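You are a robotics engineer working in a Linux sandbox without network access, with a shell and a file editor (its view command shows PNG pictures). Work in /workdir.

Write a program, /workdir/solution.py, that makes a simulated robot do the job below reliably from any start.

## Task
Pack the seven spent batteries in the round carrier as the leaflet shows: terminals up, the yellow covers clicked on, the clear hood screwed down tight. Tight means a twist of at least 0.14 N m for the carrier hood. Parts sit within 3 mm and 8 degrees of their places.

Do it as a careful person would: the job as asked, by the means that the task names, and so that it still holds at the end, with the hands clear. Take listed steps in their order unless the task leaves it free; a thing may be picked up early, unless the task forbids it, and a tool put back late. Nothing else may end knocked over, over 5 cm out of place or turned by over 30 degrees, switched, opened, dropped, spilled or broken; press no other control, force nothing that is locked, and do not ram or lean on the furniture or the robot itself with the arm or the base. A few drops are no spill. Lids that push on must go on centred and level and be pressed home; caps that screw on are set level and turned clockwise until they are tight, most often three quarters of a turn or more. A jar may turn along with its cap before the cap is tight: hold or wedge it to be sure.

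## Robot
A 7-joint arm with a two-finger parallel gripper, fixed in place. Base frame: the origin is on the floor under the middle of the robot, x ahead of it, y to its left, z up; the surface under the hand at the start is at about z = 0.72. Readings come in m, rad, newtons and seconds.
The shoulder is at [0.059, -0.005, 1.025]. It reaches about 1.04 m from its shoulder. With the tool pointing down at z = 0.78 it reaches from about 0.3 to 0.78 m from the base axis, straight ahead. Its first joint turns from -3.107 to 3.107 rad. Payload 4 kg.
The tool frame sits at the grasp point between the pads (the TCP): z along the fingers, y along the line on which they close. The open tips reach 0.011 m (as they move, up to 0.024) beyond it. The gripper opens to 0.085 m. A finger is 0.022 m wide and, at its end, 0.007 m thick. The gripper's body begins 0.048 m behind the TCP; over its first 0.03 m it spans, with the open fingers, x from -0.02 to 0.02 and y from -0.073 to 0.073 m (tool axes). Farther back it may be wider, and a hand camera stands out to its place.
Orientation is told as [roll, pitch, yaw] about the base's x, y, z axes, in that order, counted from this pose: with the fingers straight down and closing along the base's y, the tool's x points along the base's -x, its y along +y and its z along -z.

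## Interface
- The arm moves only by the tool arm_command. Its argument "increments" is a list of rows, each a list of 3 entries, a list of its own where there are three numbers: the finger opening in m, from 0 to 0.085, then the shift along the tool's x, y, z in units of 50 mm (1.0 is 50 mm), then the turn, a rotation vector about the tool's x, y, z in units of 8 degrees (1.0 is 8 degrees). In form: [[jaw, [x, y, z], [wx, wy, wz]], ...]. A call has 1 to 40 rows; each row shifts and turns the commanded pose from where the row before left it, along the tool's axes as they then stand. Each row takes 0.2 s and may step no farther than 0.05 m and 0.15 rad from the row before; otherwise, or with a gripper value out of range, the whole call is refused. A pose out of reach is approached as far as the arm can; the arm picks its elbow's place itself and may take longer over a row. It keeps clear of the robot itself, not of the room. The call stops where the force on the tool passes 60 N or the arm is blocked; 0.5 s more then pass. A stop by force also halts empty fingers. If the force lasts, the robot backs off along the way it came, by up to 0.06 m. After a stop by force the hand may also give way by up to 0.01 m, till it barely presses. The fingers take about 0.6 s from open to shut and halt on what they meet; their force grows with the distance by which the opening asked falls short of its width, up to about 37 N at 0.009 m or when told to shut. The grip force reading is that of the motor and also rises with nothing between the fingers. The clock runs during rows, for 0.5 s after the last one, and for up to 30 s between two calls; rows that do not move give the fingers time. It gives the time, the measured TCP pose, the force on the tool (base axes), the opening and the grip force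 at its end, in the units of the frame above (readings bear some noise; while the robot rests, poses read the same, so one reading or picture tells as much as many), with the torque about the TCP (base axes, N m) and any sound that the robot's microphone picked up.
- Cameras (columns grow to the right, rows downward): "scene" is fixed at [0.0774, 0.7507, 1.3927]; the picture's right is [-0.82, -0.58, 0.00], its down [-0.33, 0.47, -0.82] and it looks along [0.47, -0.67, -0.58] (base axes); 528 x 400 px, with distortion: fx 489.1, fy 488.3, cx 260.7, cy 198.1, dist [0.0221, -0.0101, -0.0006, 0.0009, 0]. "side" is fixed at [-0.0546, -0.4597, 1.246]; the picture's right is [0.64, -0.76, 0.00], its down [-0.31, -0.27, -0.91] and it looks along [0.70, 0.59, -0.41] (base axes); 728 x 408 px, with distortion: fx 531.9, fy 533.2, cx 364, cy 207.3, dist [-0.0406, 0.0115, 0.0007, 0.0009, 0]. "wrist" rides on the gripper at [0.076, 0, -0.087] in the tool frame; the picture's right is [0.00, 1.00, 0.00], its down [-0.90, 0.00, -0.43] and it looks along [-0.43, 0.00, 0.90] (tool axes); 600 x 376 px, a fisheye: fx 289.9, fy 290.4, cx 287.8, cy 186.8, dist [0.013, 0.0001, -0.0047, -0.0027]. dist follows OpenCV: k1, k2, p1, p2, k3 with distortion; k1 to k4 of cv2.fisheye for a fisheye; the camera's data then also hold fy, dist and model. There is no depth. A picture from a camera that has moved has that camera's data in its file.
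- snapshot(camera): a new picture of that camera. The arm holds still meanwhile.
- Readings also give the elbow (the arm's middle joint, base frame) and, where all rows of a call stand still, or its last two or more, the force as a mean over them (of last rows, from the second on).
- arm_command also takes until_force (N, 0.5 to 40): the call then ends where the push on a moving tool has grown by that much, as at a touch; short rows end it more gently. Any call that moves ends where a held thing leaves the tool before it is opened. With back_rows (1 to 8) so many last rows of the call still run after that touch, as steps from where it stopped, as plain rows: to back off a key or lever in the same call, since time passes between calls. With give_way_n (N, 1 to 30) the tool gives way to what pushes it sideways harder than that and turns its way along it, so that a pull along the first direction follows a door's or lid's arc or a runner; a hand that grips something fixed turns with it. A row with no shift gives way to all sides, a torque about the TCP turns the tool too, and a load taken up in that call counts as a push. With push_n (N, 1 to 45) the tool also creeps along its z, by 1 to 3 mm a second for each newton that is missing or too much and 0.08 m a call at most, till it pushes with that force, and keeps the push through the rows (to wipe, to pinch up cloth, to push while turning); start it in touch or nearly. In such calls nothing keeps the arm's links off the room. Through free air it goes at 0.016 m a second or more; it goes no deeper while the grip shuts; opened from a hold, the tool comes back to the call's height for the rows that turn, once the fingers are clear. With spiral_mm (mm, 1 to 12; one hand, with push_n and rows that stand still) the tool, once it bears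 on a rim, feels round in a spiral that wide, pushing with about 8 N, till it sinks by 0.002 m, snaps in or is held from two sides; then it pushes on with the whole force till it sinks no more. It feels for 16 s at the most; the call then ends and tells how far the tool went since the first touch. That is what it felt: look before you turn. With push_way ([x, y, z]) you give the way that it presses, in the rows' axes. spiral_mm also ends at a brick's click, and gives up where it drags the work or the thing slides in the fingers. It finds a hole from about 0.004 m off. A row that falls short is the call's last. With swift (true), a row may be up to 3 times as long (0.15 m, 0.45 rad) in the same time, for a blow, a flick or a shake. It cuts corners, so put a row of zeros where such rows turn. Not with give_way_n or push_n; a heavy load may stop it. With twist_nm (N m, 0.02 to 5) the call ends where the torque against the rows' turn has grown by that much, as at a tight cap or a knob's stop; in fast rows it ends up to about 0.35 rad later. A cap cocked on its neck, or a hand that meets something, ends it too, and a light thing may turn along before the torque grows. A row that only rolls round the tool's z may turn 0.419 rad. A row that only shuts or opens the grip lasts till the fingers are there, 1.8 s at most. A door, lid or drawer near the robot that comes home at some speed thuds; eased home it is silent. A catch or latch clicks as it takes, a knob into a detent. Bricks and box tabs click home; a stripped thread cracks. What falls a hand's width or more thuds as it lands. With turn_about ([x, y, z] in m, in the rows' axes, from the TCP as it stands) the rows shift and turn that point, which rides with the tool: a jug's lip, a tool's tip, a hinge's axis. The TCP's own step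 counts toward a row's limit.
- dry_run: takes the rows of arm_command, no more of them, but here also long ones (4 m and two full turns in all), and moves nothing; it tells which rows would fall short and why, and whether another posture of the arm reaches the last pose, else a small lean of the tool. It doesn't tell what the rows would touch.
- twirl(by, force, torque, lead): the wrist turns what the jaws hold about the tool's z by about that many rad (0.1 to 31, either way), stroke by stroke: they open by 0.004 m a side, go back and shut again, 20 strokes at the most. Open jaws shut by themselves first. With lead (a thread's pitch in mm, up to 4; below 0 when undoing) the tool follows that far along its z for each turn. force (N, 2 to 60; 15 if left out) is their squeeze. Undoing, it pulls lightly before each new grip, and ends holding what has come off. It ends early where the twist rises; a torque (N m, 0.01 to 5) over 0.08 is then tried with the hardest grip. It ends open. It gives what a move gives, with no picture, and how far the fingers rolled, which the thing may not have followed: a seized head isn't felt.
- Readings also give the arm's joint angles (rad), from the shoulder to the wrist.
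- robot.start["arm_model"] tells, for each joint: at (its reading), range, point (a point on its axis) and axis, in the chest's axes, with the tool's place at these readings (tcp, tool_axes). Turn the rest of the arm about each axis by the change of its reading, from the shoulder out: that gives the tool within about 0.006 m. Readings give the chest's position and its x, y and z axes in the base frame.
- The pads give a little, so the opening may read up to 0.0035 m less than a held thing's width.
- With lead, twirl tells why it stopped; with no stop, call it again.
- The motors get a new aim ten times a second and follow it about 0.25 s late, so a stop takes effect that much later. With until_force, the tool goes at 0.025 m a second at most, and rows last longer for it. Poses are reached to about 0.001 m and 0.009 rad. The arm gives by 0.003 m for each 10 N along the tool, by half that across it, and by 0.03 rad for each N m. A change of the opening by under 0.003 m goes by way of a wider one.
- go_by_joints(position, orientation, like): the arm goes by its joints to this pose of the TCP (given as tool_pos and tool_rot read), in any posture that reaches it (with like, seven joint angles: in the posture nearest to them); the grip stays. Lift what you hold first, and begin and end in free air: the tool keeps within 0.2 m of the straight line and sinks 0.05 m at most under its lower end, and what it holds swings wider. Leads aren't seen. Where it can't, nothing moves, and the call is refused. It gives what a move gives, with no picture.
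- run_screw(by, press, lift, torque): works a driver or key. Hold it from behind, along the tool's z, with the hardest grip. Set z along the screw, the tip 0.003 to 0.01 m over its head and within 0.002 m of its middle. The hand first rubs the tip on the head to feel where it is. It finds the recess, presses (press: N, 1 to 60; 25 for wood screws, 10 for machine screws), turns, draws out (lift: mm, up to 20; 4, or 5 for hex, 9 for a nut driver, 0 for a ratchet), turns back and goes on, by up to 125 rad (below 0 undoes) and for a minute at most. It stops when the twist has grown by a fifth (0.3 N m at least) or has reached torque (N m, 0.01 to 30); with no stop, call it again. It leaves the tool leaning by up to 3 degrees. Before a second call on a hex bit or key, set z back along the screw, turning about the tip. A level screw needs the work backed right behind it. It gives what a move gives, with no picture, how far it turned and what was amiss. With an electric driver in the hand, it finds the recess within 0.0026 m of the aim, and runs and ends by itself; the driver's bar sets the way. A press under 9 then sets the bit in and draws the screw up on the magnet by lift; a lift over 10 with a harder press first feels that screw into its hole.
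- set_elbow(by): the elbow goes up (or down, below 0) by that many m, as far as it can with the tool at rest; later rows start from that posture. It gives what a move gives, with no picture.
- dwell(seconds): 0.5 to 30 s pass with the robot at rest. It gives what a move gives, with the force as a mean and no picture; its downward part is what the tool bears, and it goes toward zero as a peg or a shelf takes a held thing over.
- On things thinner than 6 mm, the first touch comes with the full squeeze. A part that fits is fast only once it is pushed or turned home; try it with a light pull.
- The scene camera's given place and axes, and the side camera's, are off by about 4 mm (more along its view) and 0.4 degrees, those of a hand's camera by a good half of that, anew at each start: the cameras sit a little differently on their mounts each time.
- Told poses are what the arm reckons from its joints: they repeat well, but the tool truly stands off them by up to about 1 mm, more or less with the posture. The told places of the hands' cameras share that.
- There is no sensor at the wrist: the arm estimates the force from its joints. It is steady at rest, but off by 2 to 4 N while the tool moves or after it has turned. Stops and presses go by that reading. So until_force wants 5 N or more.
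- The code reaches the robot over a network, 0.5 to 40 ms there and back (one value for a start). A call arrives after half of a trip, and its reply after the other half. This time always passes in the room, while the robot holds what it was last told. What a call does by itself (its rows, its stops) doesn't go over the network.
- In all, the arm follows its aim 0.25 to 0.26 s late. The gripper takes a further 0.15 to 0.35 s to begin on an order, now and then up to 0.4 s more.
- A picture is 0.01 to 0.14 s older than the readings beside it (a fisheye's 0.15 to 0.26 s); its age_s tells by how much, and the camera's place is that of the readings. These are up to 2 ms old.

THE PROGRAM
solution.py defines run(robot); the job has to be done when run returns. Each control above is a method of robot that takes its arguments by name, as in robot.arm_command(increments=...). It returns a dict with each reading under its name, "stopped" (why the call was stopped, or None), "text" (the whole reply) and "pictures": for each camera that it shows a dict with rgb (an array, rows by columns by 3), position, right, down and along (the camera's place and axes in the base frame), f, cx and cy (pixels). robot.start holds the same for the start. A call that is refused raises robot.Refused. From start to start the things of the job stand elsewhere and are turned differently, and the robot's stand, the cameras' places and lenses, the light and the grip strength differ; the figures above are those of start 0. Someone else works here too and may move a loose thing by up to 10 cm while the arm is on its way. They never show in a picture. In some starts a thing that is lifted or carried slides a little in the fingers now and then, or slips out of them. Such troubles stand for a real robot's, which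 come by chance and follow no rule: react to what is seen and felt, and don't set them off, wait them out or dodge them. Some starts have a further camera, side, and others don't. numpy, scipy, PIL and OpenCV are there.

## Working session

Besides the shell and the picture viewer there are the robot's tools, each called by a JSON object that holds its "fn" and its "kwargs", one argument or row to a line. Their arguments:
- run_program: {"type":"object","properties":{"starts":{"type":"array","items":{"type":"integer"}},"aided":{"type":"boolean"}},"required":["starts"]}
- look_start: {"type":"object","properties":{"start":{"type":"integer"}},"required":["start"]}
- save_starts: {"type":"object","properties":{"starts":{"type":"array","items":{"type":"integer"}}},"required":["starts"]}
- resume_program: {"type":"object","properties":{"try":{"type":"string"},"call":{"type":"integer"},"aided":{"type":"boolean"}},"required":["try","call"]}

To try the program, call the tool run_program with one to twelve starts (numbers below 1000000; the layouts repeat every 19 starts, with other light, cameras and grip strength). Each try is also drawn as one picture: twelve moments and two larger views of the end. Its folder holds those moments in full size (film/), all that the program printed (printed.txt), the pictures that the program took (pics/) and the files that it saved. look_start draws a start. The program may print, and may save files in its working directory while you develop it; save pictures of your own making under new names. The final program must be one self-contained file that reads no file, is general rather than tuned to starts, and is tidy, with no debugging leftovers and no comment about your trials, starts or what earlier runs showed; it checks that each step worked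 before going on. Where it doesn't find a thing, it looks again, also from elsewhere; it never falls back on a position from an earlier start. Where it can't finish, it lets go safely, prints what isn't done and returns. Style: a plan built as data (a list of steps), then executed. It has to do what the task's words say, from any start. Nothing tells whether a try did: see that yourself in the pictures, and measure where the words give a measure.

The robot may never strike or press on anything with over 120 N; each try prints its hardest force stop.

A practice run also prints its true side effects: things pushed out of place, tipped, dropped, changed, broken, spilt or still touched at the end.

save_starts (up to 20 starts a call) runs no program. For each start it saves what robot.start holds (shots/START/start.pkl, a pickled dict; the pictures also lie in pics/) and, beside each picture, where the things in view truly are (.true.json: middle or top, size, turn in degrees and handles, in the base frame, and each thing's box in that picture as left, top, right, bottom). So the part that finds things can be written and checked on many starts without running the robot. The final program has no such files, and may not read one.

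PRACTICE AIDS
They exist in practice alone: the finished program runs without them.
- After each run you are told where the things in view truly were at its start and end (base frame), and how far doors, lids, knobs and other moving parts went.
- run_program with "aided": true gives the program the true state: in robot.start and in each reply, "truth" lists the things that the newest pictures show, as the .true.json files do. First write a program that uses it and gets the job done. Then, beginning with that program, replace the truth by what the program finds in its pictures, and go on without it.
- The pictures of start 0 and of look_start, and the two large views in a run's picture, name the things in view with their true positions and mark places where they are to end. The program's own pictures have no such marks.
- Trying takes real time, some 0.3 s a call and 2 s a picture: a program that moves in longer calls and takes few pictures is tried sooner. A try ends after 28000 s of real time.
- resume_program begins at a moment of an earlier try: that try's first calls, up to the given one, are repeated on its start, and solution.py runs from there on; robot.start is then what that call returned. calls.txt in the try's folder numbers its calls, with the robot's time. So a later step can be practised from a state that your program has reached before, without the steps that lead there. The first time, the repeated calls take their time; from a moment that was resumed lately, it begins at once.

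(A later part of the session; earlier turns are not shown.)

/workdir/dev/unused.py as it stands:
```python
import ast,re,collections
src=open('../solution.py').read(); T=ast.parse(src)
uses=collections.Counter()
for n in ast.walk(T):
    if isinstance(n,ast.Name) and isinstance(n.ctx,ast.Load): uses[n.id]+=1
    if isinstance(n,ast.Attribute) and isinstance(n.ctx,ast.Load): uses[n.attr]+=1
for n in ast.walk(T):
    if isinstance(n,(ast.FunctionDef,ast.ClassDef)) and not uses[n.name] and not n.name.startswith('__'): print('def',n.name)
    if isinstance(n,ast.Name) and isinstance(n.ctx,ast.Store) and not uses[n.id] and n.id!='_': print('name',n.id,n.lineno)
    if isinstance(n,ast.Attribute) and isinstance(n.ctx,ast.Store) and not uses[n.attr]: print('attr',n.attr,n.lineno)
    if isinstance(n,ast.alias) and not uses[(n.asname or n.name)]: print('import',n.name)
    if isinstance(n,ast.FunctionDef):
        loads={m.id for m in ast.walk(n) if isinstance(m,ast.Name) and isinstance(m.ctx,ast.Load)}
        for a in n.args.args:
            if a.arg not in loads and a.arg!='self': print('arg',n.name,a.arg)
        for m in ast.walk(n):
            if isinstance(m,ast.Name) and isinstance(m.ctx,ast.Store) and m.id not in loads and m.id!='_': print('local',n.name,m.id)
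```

```bash
cd /workdir/dev; wc -l m[0-7]*.py; python unused.py 2>&1 | tail -20; awk 'length>120' m[0-7]*.py
```

```text
  147 m0_head.py
  196 m1_solids.py
  106 m2_view.py
  307 m3_fit.py
  391 m4_find.py
  126 m5_arm.py
  154 m6_plan.py
  498 m7_job.py
 1925 total
def run
arg _shot b
def run
import os
```

```bash
cd /workdir/dev; grep "UPSET\|take_hood\|SHOVE\|TROUBLE" ../runs/023_start*/log.txt | cut -c1-220 | head -60
```

```text
../runs/023_start102/log.txt:[146#74] TROUBLE the medium slipped out of the fingers
../runs/023_start102/log.txt:[210#106] TROUBLE the medium slipped out of the fingers
../runs/023_start102/log.txt:[243#122] TROUBLE the fingers did not close on the medium
../runs/023_start102/log.txt:[473#260]  take_hood False (-38.9 219.7 -9.3) tilt 0.000 err(-0.0 -1.3 -0.0) tilt 0/0 dyaw 5
../runs/023_start102/log.txt:[486#268] UPSET 2
../runs/023_start102/log.txt:[541#293] SHOVE [-0.02337954  0.01879886  0.        ]
../runs/023_start107/log.txt:[400#232]  take_hood False (-65.5 273.1 -11.1) tilt 0.067 err(-2.3 1.0 1.1) tilt 4/5 dyaw 2
../runs/023_start107/log.txt:[414#240] UPSET 0
../runs/023_start107/log.txt:[493#266] SHOVE [-0.0157195  -0.02555185  0.        ]
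../runs/023_start108/log.txt:[359#198]  take_hood False (-16.2 287.4 -9.6) tilt 0.000 err(0.2 -0.9 -1.1) tilt 0/0 dyaw -2
../runs/023_start108/log.txt:[374#206] UPSET 2
../runs/023_start108/log.txt:[433#231] SHOVE [-0.01670558 -0.02491834  0.        ]
../runs/023_start111/log.txt:[422#248]  take_hood False (-24.2 258.8 -9.6) tilt 0.000 err(0.2 -0.5 0.6) tilt 0/0 dyaw 1
../runs/023_start111/log.txt:[435#256] UPSET 3
../runs/023_start111/log.txt:[491#274] TROUBLE the hood's knob is not where it was
../runs/023_start111/log.txt:[508#283]  take_hood False (-10.5 -1.5 18.6) tilt 0.159 err(0.2 -1.0 0.9) tilt 9/10 dyaw 1
../runs/023_start111/log.txt:[588#316] SHOVE [-0.02506527 -0.01648431  0.        ]
../runs/023_start114/log.txt:[69#25] TROUBLE the large is no longer where it was seen
../runs/023_start114/log.txt:[383#206] TROUBLE the cover is no longer where it was seen
../runs/023_start114/log.txt:[445#240]  take_hood False (-40.2 241.3 -9.3) tilt 0.000 err(1.0 0.4 -0.2) tilt 0/0 dyaw -2
../runs/023_start114/log.txt:[459#248] UPSET 0
../runs/023_start114/log.txt:[510#273] SHOVE [-0.02996385  0.00147228  0.        ]
../runs/023_start119/log.txt:[62#22] TROUBLE the large is no longer where it was seen
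../runs/023_start119/log.txt:[372#209]  take_hood False (-25.3 276.9 -8.8) tilt 0.000 err(0.5 -1.8 -0.5) tilt 0/0 dyaw -3
../runs/023_start119/log.txt:[386#217] UPSET 4
../runs/023_start119/log.txt:[392#221] TROUBLE the hood slipped out of the fingers
../runs/023_start119/log.txt:[410#230]  take_hood True (-0.5 0.2 6.5) tilt 0.000 err(0.5 -1.2 0.0) tilt 0/0 dyaw 1
../runs/023_start119/log.txt:[467#247] SHOVE [-0.02999982  0.00010389  0.        ]
../runs/023_start120/log.txt:[415#230]  take_hood False (-25.6 218.0 -9.4) tilt 0.000 err(0.6 -0.5 -0.5) tilt 0/0 dyaw -2
../runs/023_start120/log.txt:[428#238] UPSET 2
../runs/023_start120/log.txt:[482#263] SHOVE [-0.02816323 -0.01033599  0.        ]
../runs/023_start122/log.txt:[77#29] TROUBLE the fingers did not close on the large
../runs/023_start122/log.txt:[525#273] TROUBLE the cover does not go into its seat
../runs/023_start122/log.txt:[577#309]  take_hood False (-214.8 210.9 -9.3) tilt 0.000 err(0.8 0.7 -0.2) tilt 0/0 dyaw -3
../runs/023_start122/log.txt:[597#319] UPSET 4
../runs/023_start122/log.txt:[603#323] TROUBLE the hood slipped out of the fingers
../runs/023_start122/log.txt:[622#332]  take_hood True (0.4 0.1 6.5) tilt 0.000 err(-0.7 0.2 0.5) tilt 0/0 dyaw -1
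../runs/023_start122/log.txt:[680#349] SHOVE [ 0.00146531 -0.02996419  0.        ]
```

```bash
cd /workdir/dev; cat m7_job.py
```

```text
# ---------------------------------------------------------------- the job

# Looks at the bench: the place, from the carrier along the board's axes; the side on which the
# camera stands, from straight away from the robot; the view's slant and its distance.
LOOKS_BEFORE = ((0, 0.17, 140, 25, 0.33), (0, -0.12, 140, 30, 0.30), (0.04, -0.33, 135, 30, 0.28))
LOOKS_AT_CARRIER = ((0, 0, 100, 35, 0.22), (0, 0, 20, 12, 0.22), (0, 0, -70, 30, 0.22), (0, 0, -140, 14, 0.22))
LOOKS_AFTER = ((0, -0.12, -140, 30, 0.30), (0.06, -0.30, -125, 35, 0.28))
LOOKS_NEARBY = ((0, 0, 125, 35, 0.27), (0, 0, 30, 18, 0.27), (0, 0, -110, 35, 0.27))
LOOKS_AFAR = ((0.05, 0.36, 120, 20, 0.33), (0.12, 0.3, 150, 35, 0.3), (0, 0.3, -120, 20, 0.33),
              (0.12, -0.3, -150, 35, 0.3), (0.03, -0.45, -90, 20, 0.33), (0.05, -0.42, 130, 25, 0.33))
ENTRY = {"large": 0.018, "medium": 0.018, "block": 0.018, "cover": 0.012, "hood": 0.012}    # depth of the fit
PUSH = {"large": 15, "medium": 15, "block": 15, "cover": 18, "hood": 8}                     # newtons
STAND_OFF = 0.075                   # the hand's distance from a grasp for the last look
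KNOB_OPENING, KNOB_SQUEEZE = KNOB_FLATS + 0.018, KNOB_FLATS - 0.0065     # a grip too light to strip the thread
STROKE = 1.5 * np.pi
ATTEMPTS = 8

Step = namedtuple("Step", "name action done")


class Job:
    """The actions from which the plan is made; each checks its result and raises Trouble if it is bad."""

    def __init__(self, robot):
        self.arm = Arm(robot)
        self.first_view = View(robot.start["pictures"]["wrist"], self.arm.tool, self.arm.width, self.arm.camera)
        self.scene = self.held = self.grasp = None
        self.lost = []              # places at which parts went missing
        self.screwed = 0.0          # the angle by which the hood has been turned
        self.knob_height = None     # before it was turned
        self.carrier_lost = self.carrier_refound = False
        self.surveyed = self.inspected = self.tight = self.clear = False

    # ------------------------------------------------------------ moving

    def hand(self):
        points = [hand_points(round(max(self.arm.jaw, self.arm.width), 3))]
        if self.held:
            points += [solid.surface(0.008) for solid in part_solids(self.held.kind, self.grasp.hold)]
        return np.vstack(points)

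    def solids(self):
        return self.scene.floors() + self.scene.obstacles(self.held) if self.scene else []

    def unseen(self):
        """The space in which things may stand that have not been found."""
        if self.scene is None:
            return [box((0.2, 2), (-2, 2), (0, BENCH_Z + 0.2))]
        return [box((BENCH_FRONT, LEAFLET_BACK), WORK_AREA_Y, (0, 0.1), frame=self.scene.board)]

    def check(self, goal=None):
        """Make sure that the held part is still there, and that the hand has arrived."""
        arm, part = self.arm, self.held
        if part:
            before, part.frame = part.frame, arm.tool @ self.grasp.hold
            if arm.width < min(SIZE[part.kind][1], self.grasp.width) - 0.006:
                self.held = None
                if gap(before, part.frame) > 0.12:
                    self.lost.append((before + part.frame)[:3, 3] / 2)
                self.lose(part)
                raise Trouble(f"the {part.kind} slipped out of the fingers")
        if goal is not None and gap(arm.tool, goal) > 0.005:
            raise Trouble(f"the hand did not get to its goal ({arm.stopped or 'out of reach'})")

    def go(self, goal, wary=False):
        wary = wary or (self.scene.missing() and gap(self.arm.tool, goal) > 0.06)
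        if not self.arm.travel(goal, self.solids(), self.unseen() if wary else [], self.hand()):
            self.back_away()
            raise Trouble("there is no clear way for the hand")
        self.check(goal)

    def back_away(self):
        """Move the hand some way in the direction in which it has the most room."""
        tool = self.arm.tool
        ways = unit(grid((-1, 0, 1), (-1, 0, 1), (0.3, 1, 3)) - tool[:3, 2])
        paths = shifted(tool, ways[:, None] * np.linspace(0.01, 0.07, 7)[:, None])
        room = clearance(self.hand(), paths, self.solids(), 0.01).sum(1) + 0.002 * ways[:, 2]
        self.arm.move(self.arm.kinematics.drawn_in(paths[room.argmax(), -1:])[0], step=0.005, rest=1, until_force=8)
        self.check()

    def rise(self, height):
        self.arm.move(self.arm.kinematics.drawn_in(shifted(self.arm.tool, height * UP)[None])[0], step=0.02, rest=1)
        self.check()

    # ------------------------------------------------------------ looking

    def look_at(self, target, side, slant, distance):
        """A view of the target from about the given side, or None if the arm cannot get one."""
        arm = self.arm
        changes = grid(np.radians([0, -15, 15, -30, 30, -50, 50]), np.radians([0, -10, 10, 20]), [0, 0.03, 0.06, 0.1])
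        outwards = target - arm.kinematics.shoulder
        tools = view_poses(target, changes + [np.arctan2(outwards[1], outwards[0]) + side, slant, distance])
        costs = 0.5 * arm.kinematics.best(tools, arm.joints)[1] + np.abs(changes) @ [1.5, 2, 10]
        for index in np.argsort(costs)[:np.isfinite(costs).sum()]:
            if clearance(self.hand(), tools[index], self.solids() + self.unseen()) > 0.02:
                self.go(tools[index], wary=True)
                return arm.look()
        return None

    def look_round(self, centre, looks, sense):
        if not self.held:
            self.arm.jaw = OPEN
        frame = pose(np.append(centre[:2], self.scene.board[2, 3] + 0.02), self.scene.board[:3, :3])
        views = [self.look_at(apply(frame, [(x, y, 0)])[0], sense * np.radians(side), np.radians(slant), distance)
                 for x, y, side, slant, distance in looks]
        return [view for view in views if view]

    def sense(self):
        """The side to begin a round of looks on, so that the wrist has to turn one way only."""
        return np.copysign(1, self.arm.joints[6])

    def find_board(self):
        """Find the carrier, from the first picture or from elsewhere, and the board round it."""
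        others = (self.look_at(np.array([0.6, y, BENCH_Z]), 2.3 * self.sense(), 0.5, 0.42) for y in (0.1, 0.35, -0.2))
        for view in filter(None, itertools.chain([self.first_view], others)):
            carrier, quality = spot_carrier(view)
            if quality > GOOD_MATCH["carrier"]:
                self.scene = Scene(carrier, spot_board(view, carrier))
                return
        raise Trouble("the carrier is not to be seen")

    def survey(self):
        """Calibrate the hand camera on the carrier and find all the parts."""
        if self.scene is None:
            self.find_board()
        scene, sense = self.scene, self.sense()
        before, close, after = (self.look_round(scene.carrier[:3, 3], looks, sense)
                                for looks in (LOOKS_BEFORE, LOOKS_AT_CARRIER, LOOKS_AFTER))
        if len(close) < 3 or not scene.find_carrier(close):
            self.find_carrier()
            raise Trouble("the carrier has moved")
        carrier, miss = calibrate(close, scene.carrier)
        if miss > 0.7:
            self.arm.camera.mount = np.eye(4)
            raise Trouble("the views of the carrier do not agree")
        views = before + close + after
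        scene.settle_board(carrier, views)
        scene.find_parts(views)
        self.surveyed = True
        if scene.missing():
            self.search()

    def find_carrier(self):
        for looks in LOOKS_NEARBY, LOOKS_BEFORE:
            if self.scene.find_carrier(self.look_round(self.scene.carrier[:3, 3], looks, self.sense())):
                self.carrier_lost, self.carrier_refound = False, True
                return
        raise Trouble("the carrier is not to be seen")

    def lose(self, part):
        self.scene.parts.remove(part)
        self.scene.doubted.append(part.frame)
        self.lost.append(part.frame[:3, 3])

    def review(self, view):
        """Notice what has been moved; True if nothing has."""
        gone = self.scene.gone(view)
        for part in gone:
            self.lose(part)
        if self.scene.carrier_in(view) and not self.scene.track_carrier(view):
            self.find_carrier()
            return False
        return not gone

    def search(self):
        """Look for the missing parts where they were lost, and then all over the bench."""
        scene, views = self.scene, []
        rounds = [(place, LOOKS_NEARBY, 0.0) for place in self.lost[:2]] + [
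            (scene.carrier[:3, 3], LOOKS_BEFORE + LOOKS_AFTER, 0.0),
            (scene.board[:3, 3], LOOKS_AFAR, 0.0),
            (scene.carrier[:3, 3], LOOKS_AT_CARRIER, 0.08)]
        self.lost = []
        for centre, looks, leniency in rounds:
            if not scene.missing():
                break
            fresh = self.look_round(centre, looks, self.sense())
            for view in fresh:
                self.review(view)
            views += fresh
            scene.find_parts(views, centre, leniency)
        self.lost = []

    # ------------------------------------------------------------ picking up and putting down

    def choose(self, kind):
        """The loose part of a kind that lies in the way on the carrier, or else is easiest to grip."""
        if self.lost or not self.scene.loose(kind):
            self.search()
        choices = [(part, choose_grasp(self.scene, part, self.arm)) for part in self.scene.loose(kind)]
        if not choices:
            raise Trouble(f"no loose {kind} is to be seen")
        part, grasp = min(choices, key=lambda choice: choice[1].cost - 20 * self.scene.on_carrier(choice[0].frame))
        if grasp.tool is None:
            self.lose(part)
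            raise Trouble(f"the hand cannot get at the {kind}")
        return part, grasp

    def pick(self, kind):
        """Take a last look at a loose part of the kind, grip it and lift it."""
        arm, scene = self.arm, self.scene
        part, grasp = self.choose(kind)
        arm.jaw = grasp.opening
        self.go(arm.kinematics.drawn_in(backed_off(grasp.tool, STAND_OFF)[None])[0])
        view = arm.look()
        if not scene.sharpen(part, view):
            self.lose(part)
            raise Trouble(f"the {kind} is no longer where it was seen")
        if not self.review(view):
            raise Trouble("something has been moved")
        grasp = choose_grasp(scene, part, arm)
        if grasp.tool is None:
            raise Trouble(f"the hand cannot get at the {kind}")
        arm.jaw = grasp.opening
        self.go(backed_off(grasp.tool, LEAD_IN))
        for _ in range(2):
            if gap(arm.tool, grasp.tool) > 0.002:
                arm.move(grasp.tool, step=0.005, rest=1, until_force=7)
        if gap(arm.tool, grasp.tool) < 0.004:
            arm.grip(SHUT)
        if arm.jaw > SHUT or not grasp.width - 0.003 < arm.width < grasp.span + 0.003:
            arm.grip(grasp.opening)
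            arm.move(backed_off(grasp.tool, LEAD_IN))
            scene.failed.append(grasp)
            self.lose(part)
            raise Trouble(f"the fingers did not close on the {kind}")
        if arm.width > grasp.width + 0.002:
            grasp = grasp._replace(width=arm.width, detours=max(grasp.detours, 1))
        stood_off = (inverse(grasp.tool) @ arm.tool)[:3, 3] * [1, 0, 1]
        self.held, self.grasp, part.sights = part, grasp._replace(hold=shifted(grasp.hold, -stood_off)), []
        self.rise(0.03)

    def offer(self, target, height):
        """Bring the held part over a target and look at it; gives the view, and whether it sits as it did."""
        hold = self.grasp.hold
        self.go(self.arm.kinematics.drawn_in(shifted(target @ inverse(hold), height * UP)[None])[0])
        view = self.arm.look()
        self.grasp = self.grasp._replace(hold=fit_hold(self.held.kind, hold, view))
        self.check()
        return view, hold[:3, 2] @ self.grasp.hold[:3, 2] > np.cos(0.2)

    def lower(self, goal, entry):
        """Line the tool up over the goal and go down till the part touches."""
        arm = self.arm
        arm.move(shifted(goal, (self.held.frame - goal @ self.grasp.hold)[2, 3] * UP))
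        for _ in range(2):
            self.check()
            arm.move(shifted(goal, (entry + 0.005) * UP), step=0.005, rest=1, until_force=7)
        self.check()
        arm.move(shifted(goal, -0.008 * UP), step=0.003, until_force=6)
        self.check()

    def let_go(self, distance):
        part, arm = self.held, self.arm
        part.frame, self.held = arm.tool @ self.grasp.hold, None
        arm.grip(arm.width + RELEASE)
        arm.move(backed_off(arm.tool, distance), step=0.015, rest=2)
        return part

    def put_down(self):
        """Put the held part on a free place, as nearly upright as the hand allows."""
        for _ in range(3):
            rest = choose_rest(self.scene, self.held, self.grasp, self.arm)
            if rest is None:
                raise Trouble(f"there is no place to put the {self.held.kind} down")
            if self.offer(rest, LEAD_IN)[1]:
                break
        goal = rest @ inverse(self.grasp.hold)
        self.lower(goal, 0.003)
        if (self.arm.tool - goal)[2, 3] > 0.004:
            self.arm.move(shifted(goal, -0.004 * UP), step=0.002, until_force=7)
            self.check()
        part = self.let_go(LEAD_IN)
        part.frame = self.scene.rested(part.kind, part.frame)

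    def fetch(self, kind):
        """Get a part of the kind into the fingers so that it can be packed."""
        for _ in range(5):
            if not self.held:
                self.pick(kind)
            if not self.grasp.detours:
                return
            self.put_down()
        raise Trouble(f"the {kind} cannot be gripped from above")

    # ------------------------------------------------------------ packing

    def press(self, force, **options):
        self.arm.follow([], 5, push_n=force, **options)
        self.check()

    def put_in(self, kind, socket):
        """Lower the held part into its seat; False if it stays on the rim."""
        arm, scene = self.arm, self.scene
        way = choose_way_round(scene, self.held, self.grasp, arm, scene.seat(kind, socket))
        if way is None:
            raise Trouble(f"the hand cannot get the {kind} to its seat")
        view, _ = self.offer(scene.seat(kind, socket) @ way, HOVER[kind])
        if not scene.track_carrier(view) and not self.carrier_refound:
            self.carrier_lost = True
            if kind == "hood":
                raise Trouble("the carrier is not under the hood")
            self.find_carrier()
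            return False
        goal = shifted(scene.seat(kind, socket) @ way @ inverse(self.grasp.hold), THREAD_TRAVEL * (kind == "hood") * UP)
        if clearance(hand_points(self.grasp.width), goal, scene.obstacles(self.held) + scene.floors()) < 0.001:
            raise Trouble(f"the {kind} does not sit well in the fingers")
        snaps = arm.snaps

        def home():
            return arm.snaps > snaps if kind == "cover" else (arm.tool - goal)[2, 3] < 0.4 * ENTRY[kind]

        self.lower(goal, ENTRY[kind])
        near = (arm.tool - goal)[2, 3] < ENTRY[kind] + 0.012
        if near and not home():
            self.press(PUSH[kind], spiral_mm=4)
        if home() or (near and kind == "hood"):     # lifting a hood that has taken hold would lift the carrier
            self.press(PUSH[kind])
            return True
        self.rise(ENTRY[kind])
        return False

    def pack(self, kind, socket=None):
        """Put a battery into its socket, a cover onto its battery or the hood onto its thread."""
        if self.carrier_lost:
            self.find_carrier()
        self.fetch(kind)
        home = any(self.put_in(kind, socket) for _ in range(3))
        self.carrier_refound = False
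        if not home:
            self.lost.append(self.held.frame[:3, 3])
            for other in set(self.scene.loose(kind)) - {self.held}:     # one of them may truly lie in the way
                self.scene.parts.remove(other)
            raise Trouble(f"the {kind} does not go into its seat")
        part = self.let_go(0.05)
        further = (self.look_at(part.frame[:3, 3], side * self.sense(), 0.5, 0.2) for side in (1.5, -1.5))
        for view in filter(None, itertools.chain([self.arm.look()], further)):
            self.scene.track_carrier(view)
            if self.scene.take_seat(part, socket, [view]):
                return
        self.lose(part)
        raise Trouble(f"the {kind} does not sit in its place")

    def inspect(self):
        """See from all round that the cells and the covers still sit in their places."""
        scene = self.scene
        views = self.look_round(scene.carrier[:3, 3], LOOKS_AT_CARRIER, self.sense())
        views = [view for view in views if scene.track_carrier(view)]
        if len(views) < 2:
            self.find_carrier()
            raise Trouble("the carrier has moved")
        astray = [part for part in scene.parts
                  if part.place and part.kind != "block" and not scene.take_seat(part, part.place[1], views)]
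        for part in astray:
            self.lose(part)
        if astray:
            raise Trouble(f"a {astray[0].kind} is no longer in its place")
        self.inspected = True

    # ------------------------------------------------------------ the hood

    def set_hood(self):
        """Put the hood onto its thread, unless it is found to sit there already."""
        if self.lost:
            self.search()
        if not any(self.scene.take_hood(hood) for hood in self.scene.loose("hood") if hood is not self.held):
            self.pack("hood")

    def knob_grasp(self, hood):
        """The level grasp on the knob's flats from which the wrist can turn a whole stroke."""
        outwards = hood.frame[:3, 3] - self.arm.kinematics.shoulder
        wanted = np.arctan2(outwards[1], outwards[0]) + STROKE / 2
        nearest = wanted + wrap(8 * (heading(hood.frame) - wanted) + np.pi) / 8
        return pose(hood.frame[:3, 3] + (tip_reach(KNOB_FLATS) - 0.004) * UP, pointing_down(nearest))

    def grip_knob(self, hood):
        """Turn the open hand back, see where the knob is and grip it gently."""
        arm, tool = self.arm, self.knob_grasp(hood)
        arm.jaw = KNOB_OPENING
        if gap(arm.tool, tool) > 0.006:
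            self.go(backed_off(tool, LEAD_IN))
            arm.move(tool, step=0.005, rest=2, until_force=7)
        else:
            outwards = tool[:3, 3] - arm.kinematics.shoulder
            now, then = wrap(heading(np.array([arm.tool, tool])) - np.arctan2(outwards[1], outwards[0]))
            arm.roll(now - then, 0.4)
            arm.move(tool, rest=2)
        self.check(tool)
        if not self.scene.track_knob(hood, arm.look()):
            self.lose(hood)
            raise Trouble("the hood's knob is not where it was")
        arm.move(self.knob_grasp(hood), rest=1)
        arm.grip(KNOB_SQUEEZE)
        if abs(arm.width - KNOB_FLATS) > 0.004:
            raise Trouble("the fingers did not close on the knob")

    def screw_hood(self):
        """Turn the hood clockwise, stroke by stroke, pressing the carrier down so that it does not turn along.

        It is tight when a stroke stalls and the twist drops by well over the asked amount as the fingers let go.
        """
        arm, hood = self.arm, self.scene.packed("hood")
        turns = 2 * np.pi * THREAD_TRAVEL / THREAD_PITCH
        while self.screwed < 1.6 * turns:
            self.grip_knob(hood)
            if not self.screwed:
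                self.knob_height = hood.frame[2, 3]
            quick = np.clip(0.92 * turns - self.screwed, 0, STROKE)
            angle = arm.roll(quick, 0.4, push_n=6, twist_nm=0.5) if quick > 0.2 else 0.0
            if quick < STROKE:
                angle += arm.roll(STROKE - angle, 0.08, push_n=10, twist_nm=0.3)
            stalled = bool(arm.stopped)
            angle += arm.roll(0.06, 0.015, push_n=12)
            self.screwed += angle
            hood.frame = shifted(turned(hood.frame, -angle), -angle / (2 * np.pi) * THREAD_PITCH * UP)
            twist = arm.torque[2]
            arm.grip(KNOB_OPENING)
            self.tight = stalled and twist - arm.torque[2] > 2 * TIGHT
            if self.tight:
                return
        self.screwed, hood.place = 0.0, None
        raise Trouble("the hood's thread does not take")

    def withdraw(self):
        """Lift the hand clear and see that the hood is down."""
        hood = self.scene.packed("hood")
        self.arm.move(backed_off(self.arm.tool, 0.03), step=0.015, rest=2)
        seen = self.scene.track_knob(hood, self.arm.look())
        if not seen or self.knob_height - hood.frame[2, 3] < 0.6 * THREAD_TRAVEL:
            self.tight = False
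            raise Trouble("the hood is not down")
        self.rise(0.06)
        self.clear = True

    # ------------------------------------------------------------ working through the plan

    def recover(self):
        """After a failed attempt: empty the fingers and let whatever has dropped come to rest."""
        try:
            if self.held:
                self.put_down()
        except Trouble as trouble:
            print(f"Could not put the part down: {trouble}.")
        self.arm.wait(2.0)

    def give_up(self):
        """Set down what is still held, where it is, and lift the hand."""
        arm = self.arm
        if self.held:
            arm.move(pose(np.append(arm.tool[:2, 3], BENCH_Z), arm.tool[:3, :3]), step=0.01, until_force=6)
            self.let_go(LEAD_IN)
        elif arm.jaw < arm.width:
            arm.grip(arm.width + RELEASE)
        arm.move(arm.kinematics.drawn_in(arm.tool[None], BENCH_Z + 0.22)[0])

    def execute(self, plan):
        """Always work on the first step that is not done, until all are or one has failed too often."""
        attempts = dict.fromkeys(plan, ATTEMPTS)
        while undone := [step for step in plan if not step.done()]:
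            step = undone[0]
            if not attempts[step]:
                self.give_up()
                print("Not done: " + "; ".join(step.name for step in undone) + ".")
                return
            attempts[step] -= 1
            try:
                step.action()
            except Trouble as trouble:
                print(f"Could not {step.name} this time: {trouble}.")
                self.recover()
        print("The carrier is packed and its hood is tight.")


def make_plan(job):
    """The leaflet's steps, in its order."""
    def packing(name, kind, socket=None):
        return Step(name, partial(job.pack, kind, socket), lambda: job.surveyed and job.scene.packed(kind, socket))

    def sockets(kind):
        return [socket for socket, fits in enumerate(SOCKETS) if fits == kind]

    return [
        Step("find the carrier and the parts", job.survey, lambda: job.surveyed),
        *[packing(f"put a {kind} battery into socket {socket + 1}", kind, socket)
          for kind in ("large", "medium", "block") for socket in sockets(kind)],
        *[packing(f"click a cover onto the battery in socket {socket + 1}", "cover", socket)
          for socket in sockets("block")],
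        Step("check the packed carrier", job.inspect, lambda: job.inspected),
        Step("set the hood on", job.set_hood, lambda: job.surveyed and job.scene.packed("hood")),
        Step("screw the hood tight", job.screw_hood, lambda: job.tight),
        Step("take the hand away", job.withdraw, lambda: job.clear),
    ]


def run(robot):
    job = Job(robot)
    job.execute(make_plan(job))
```

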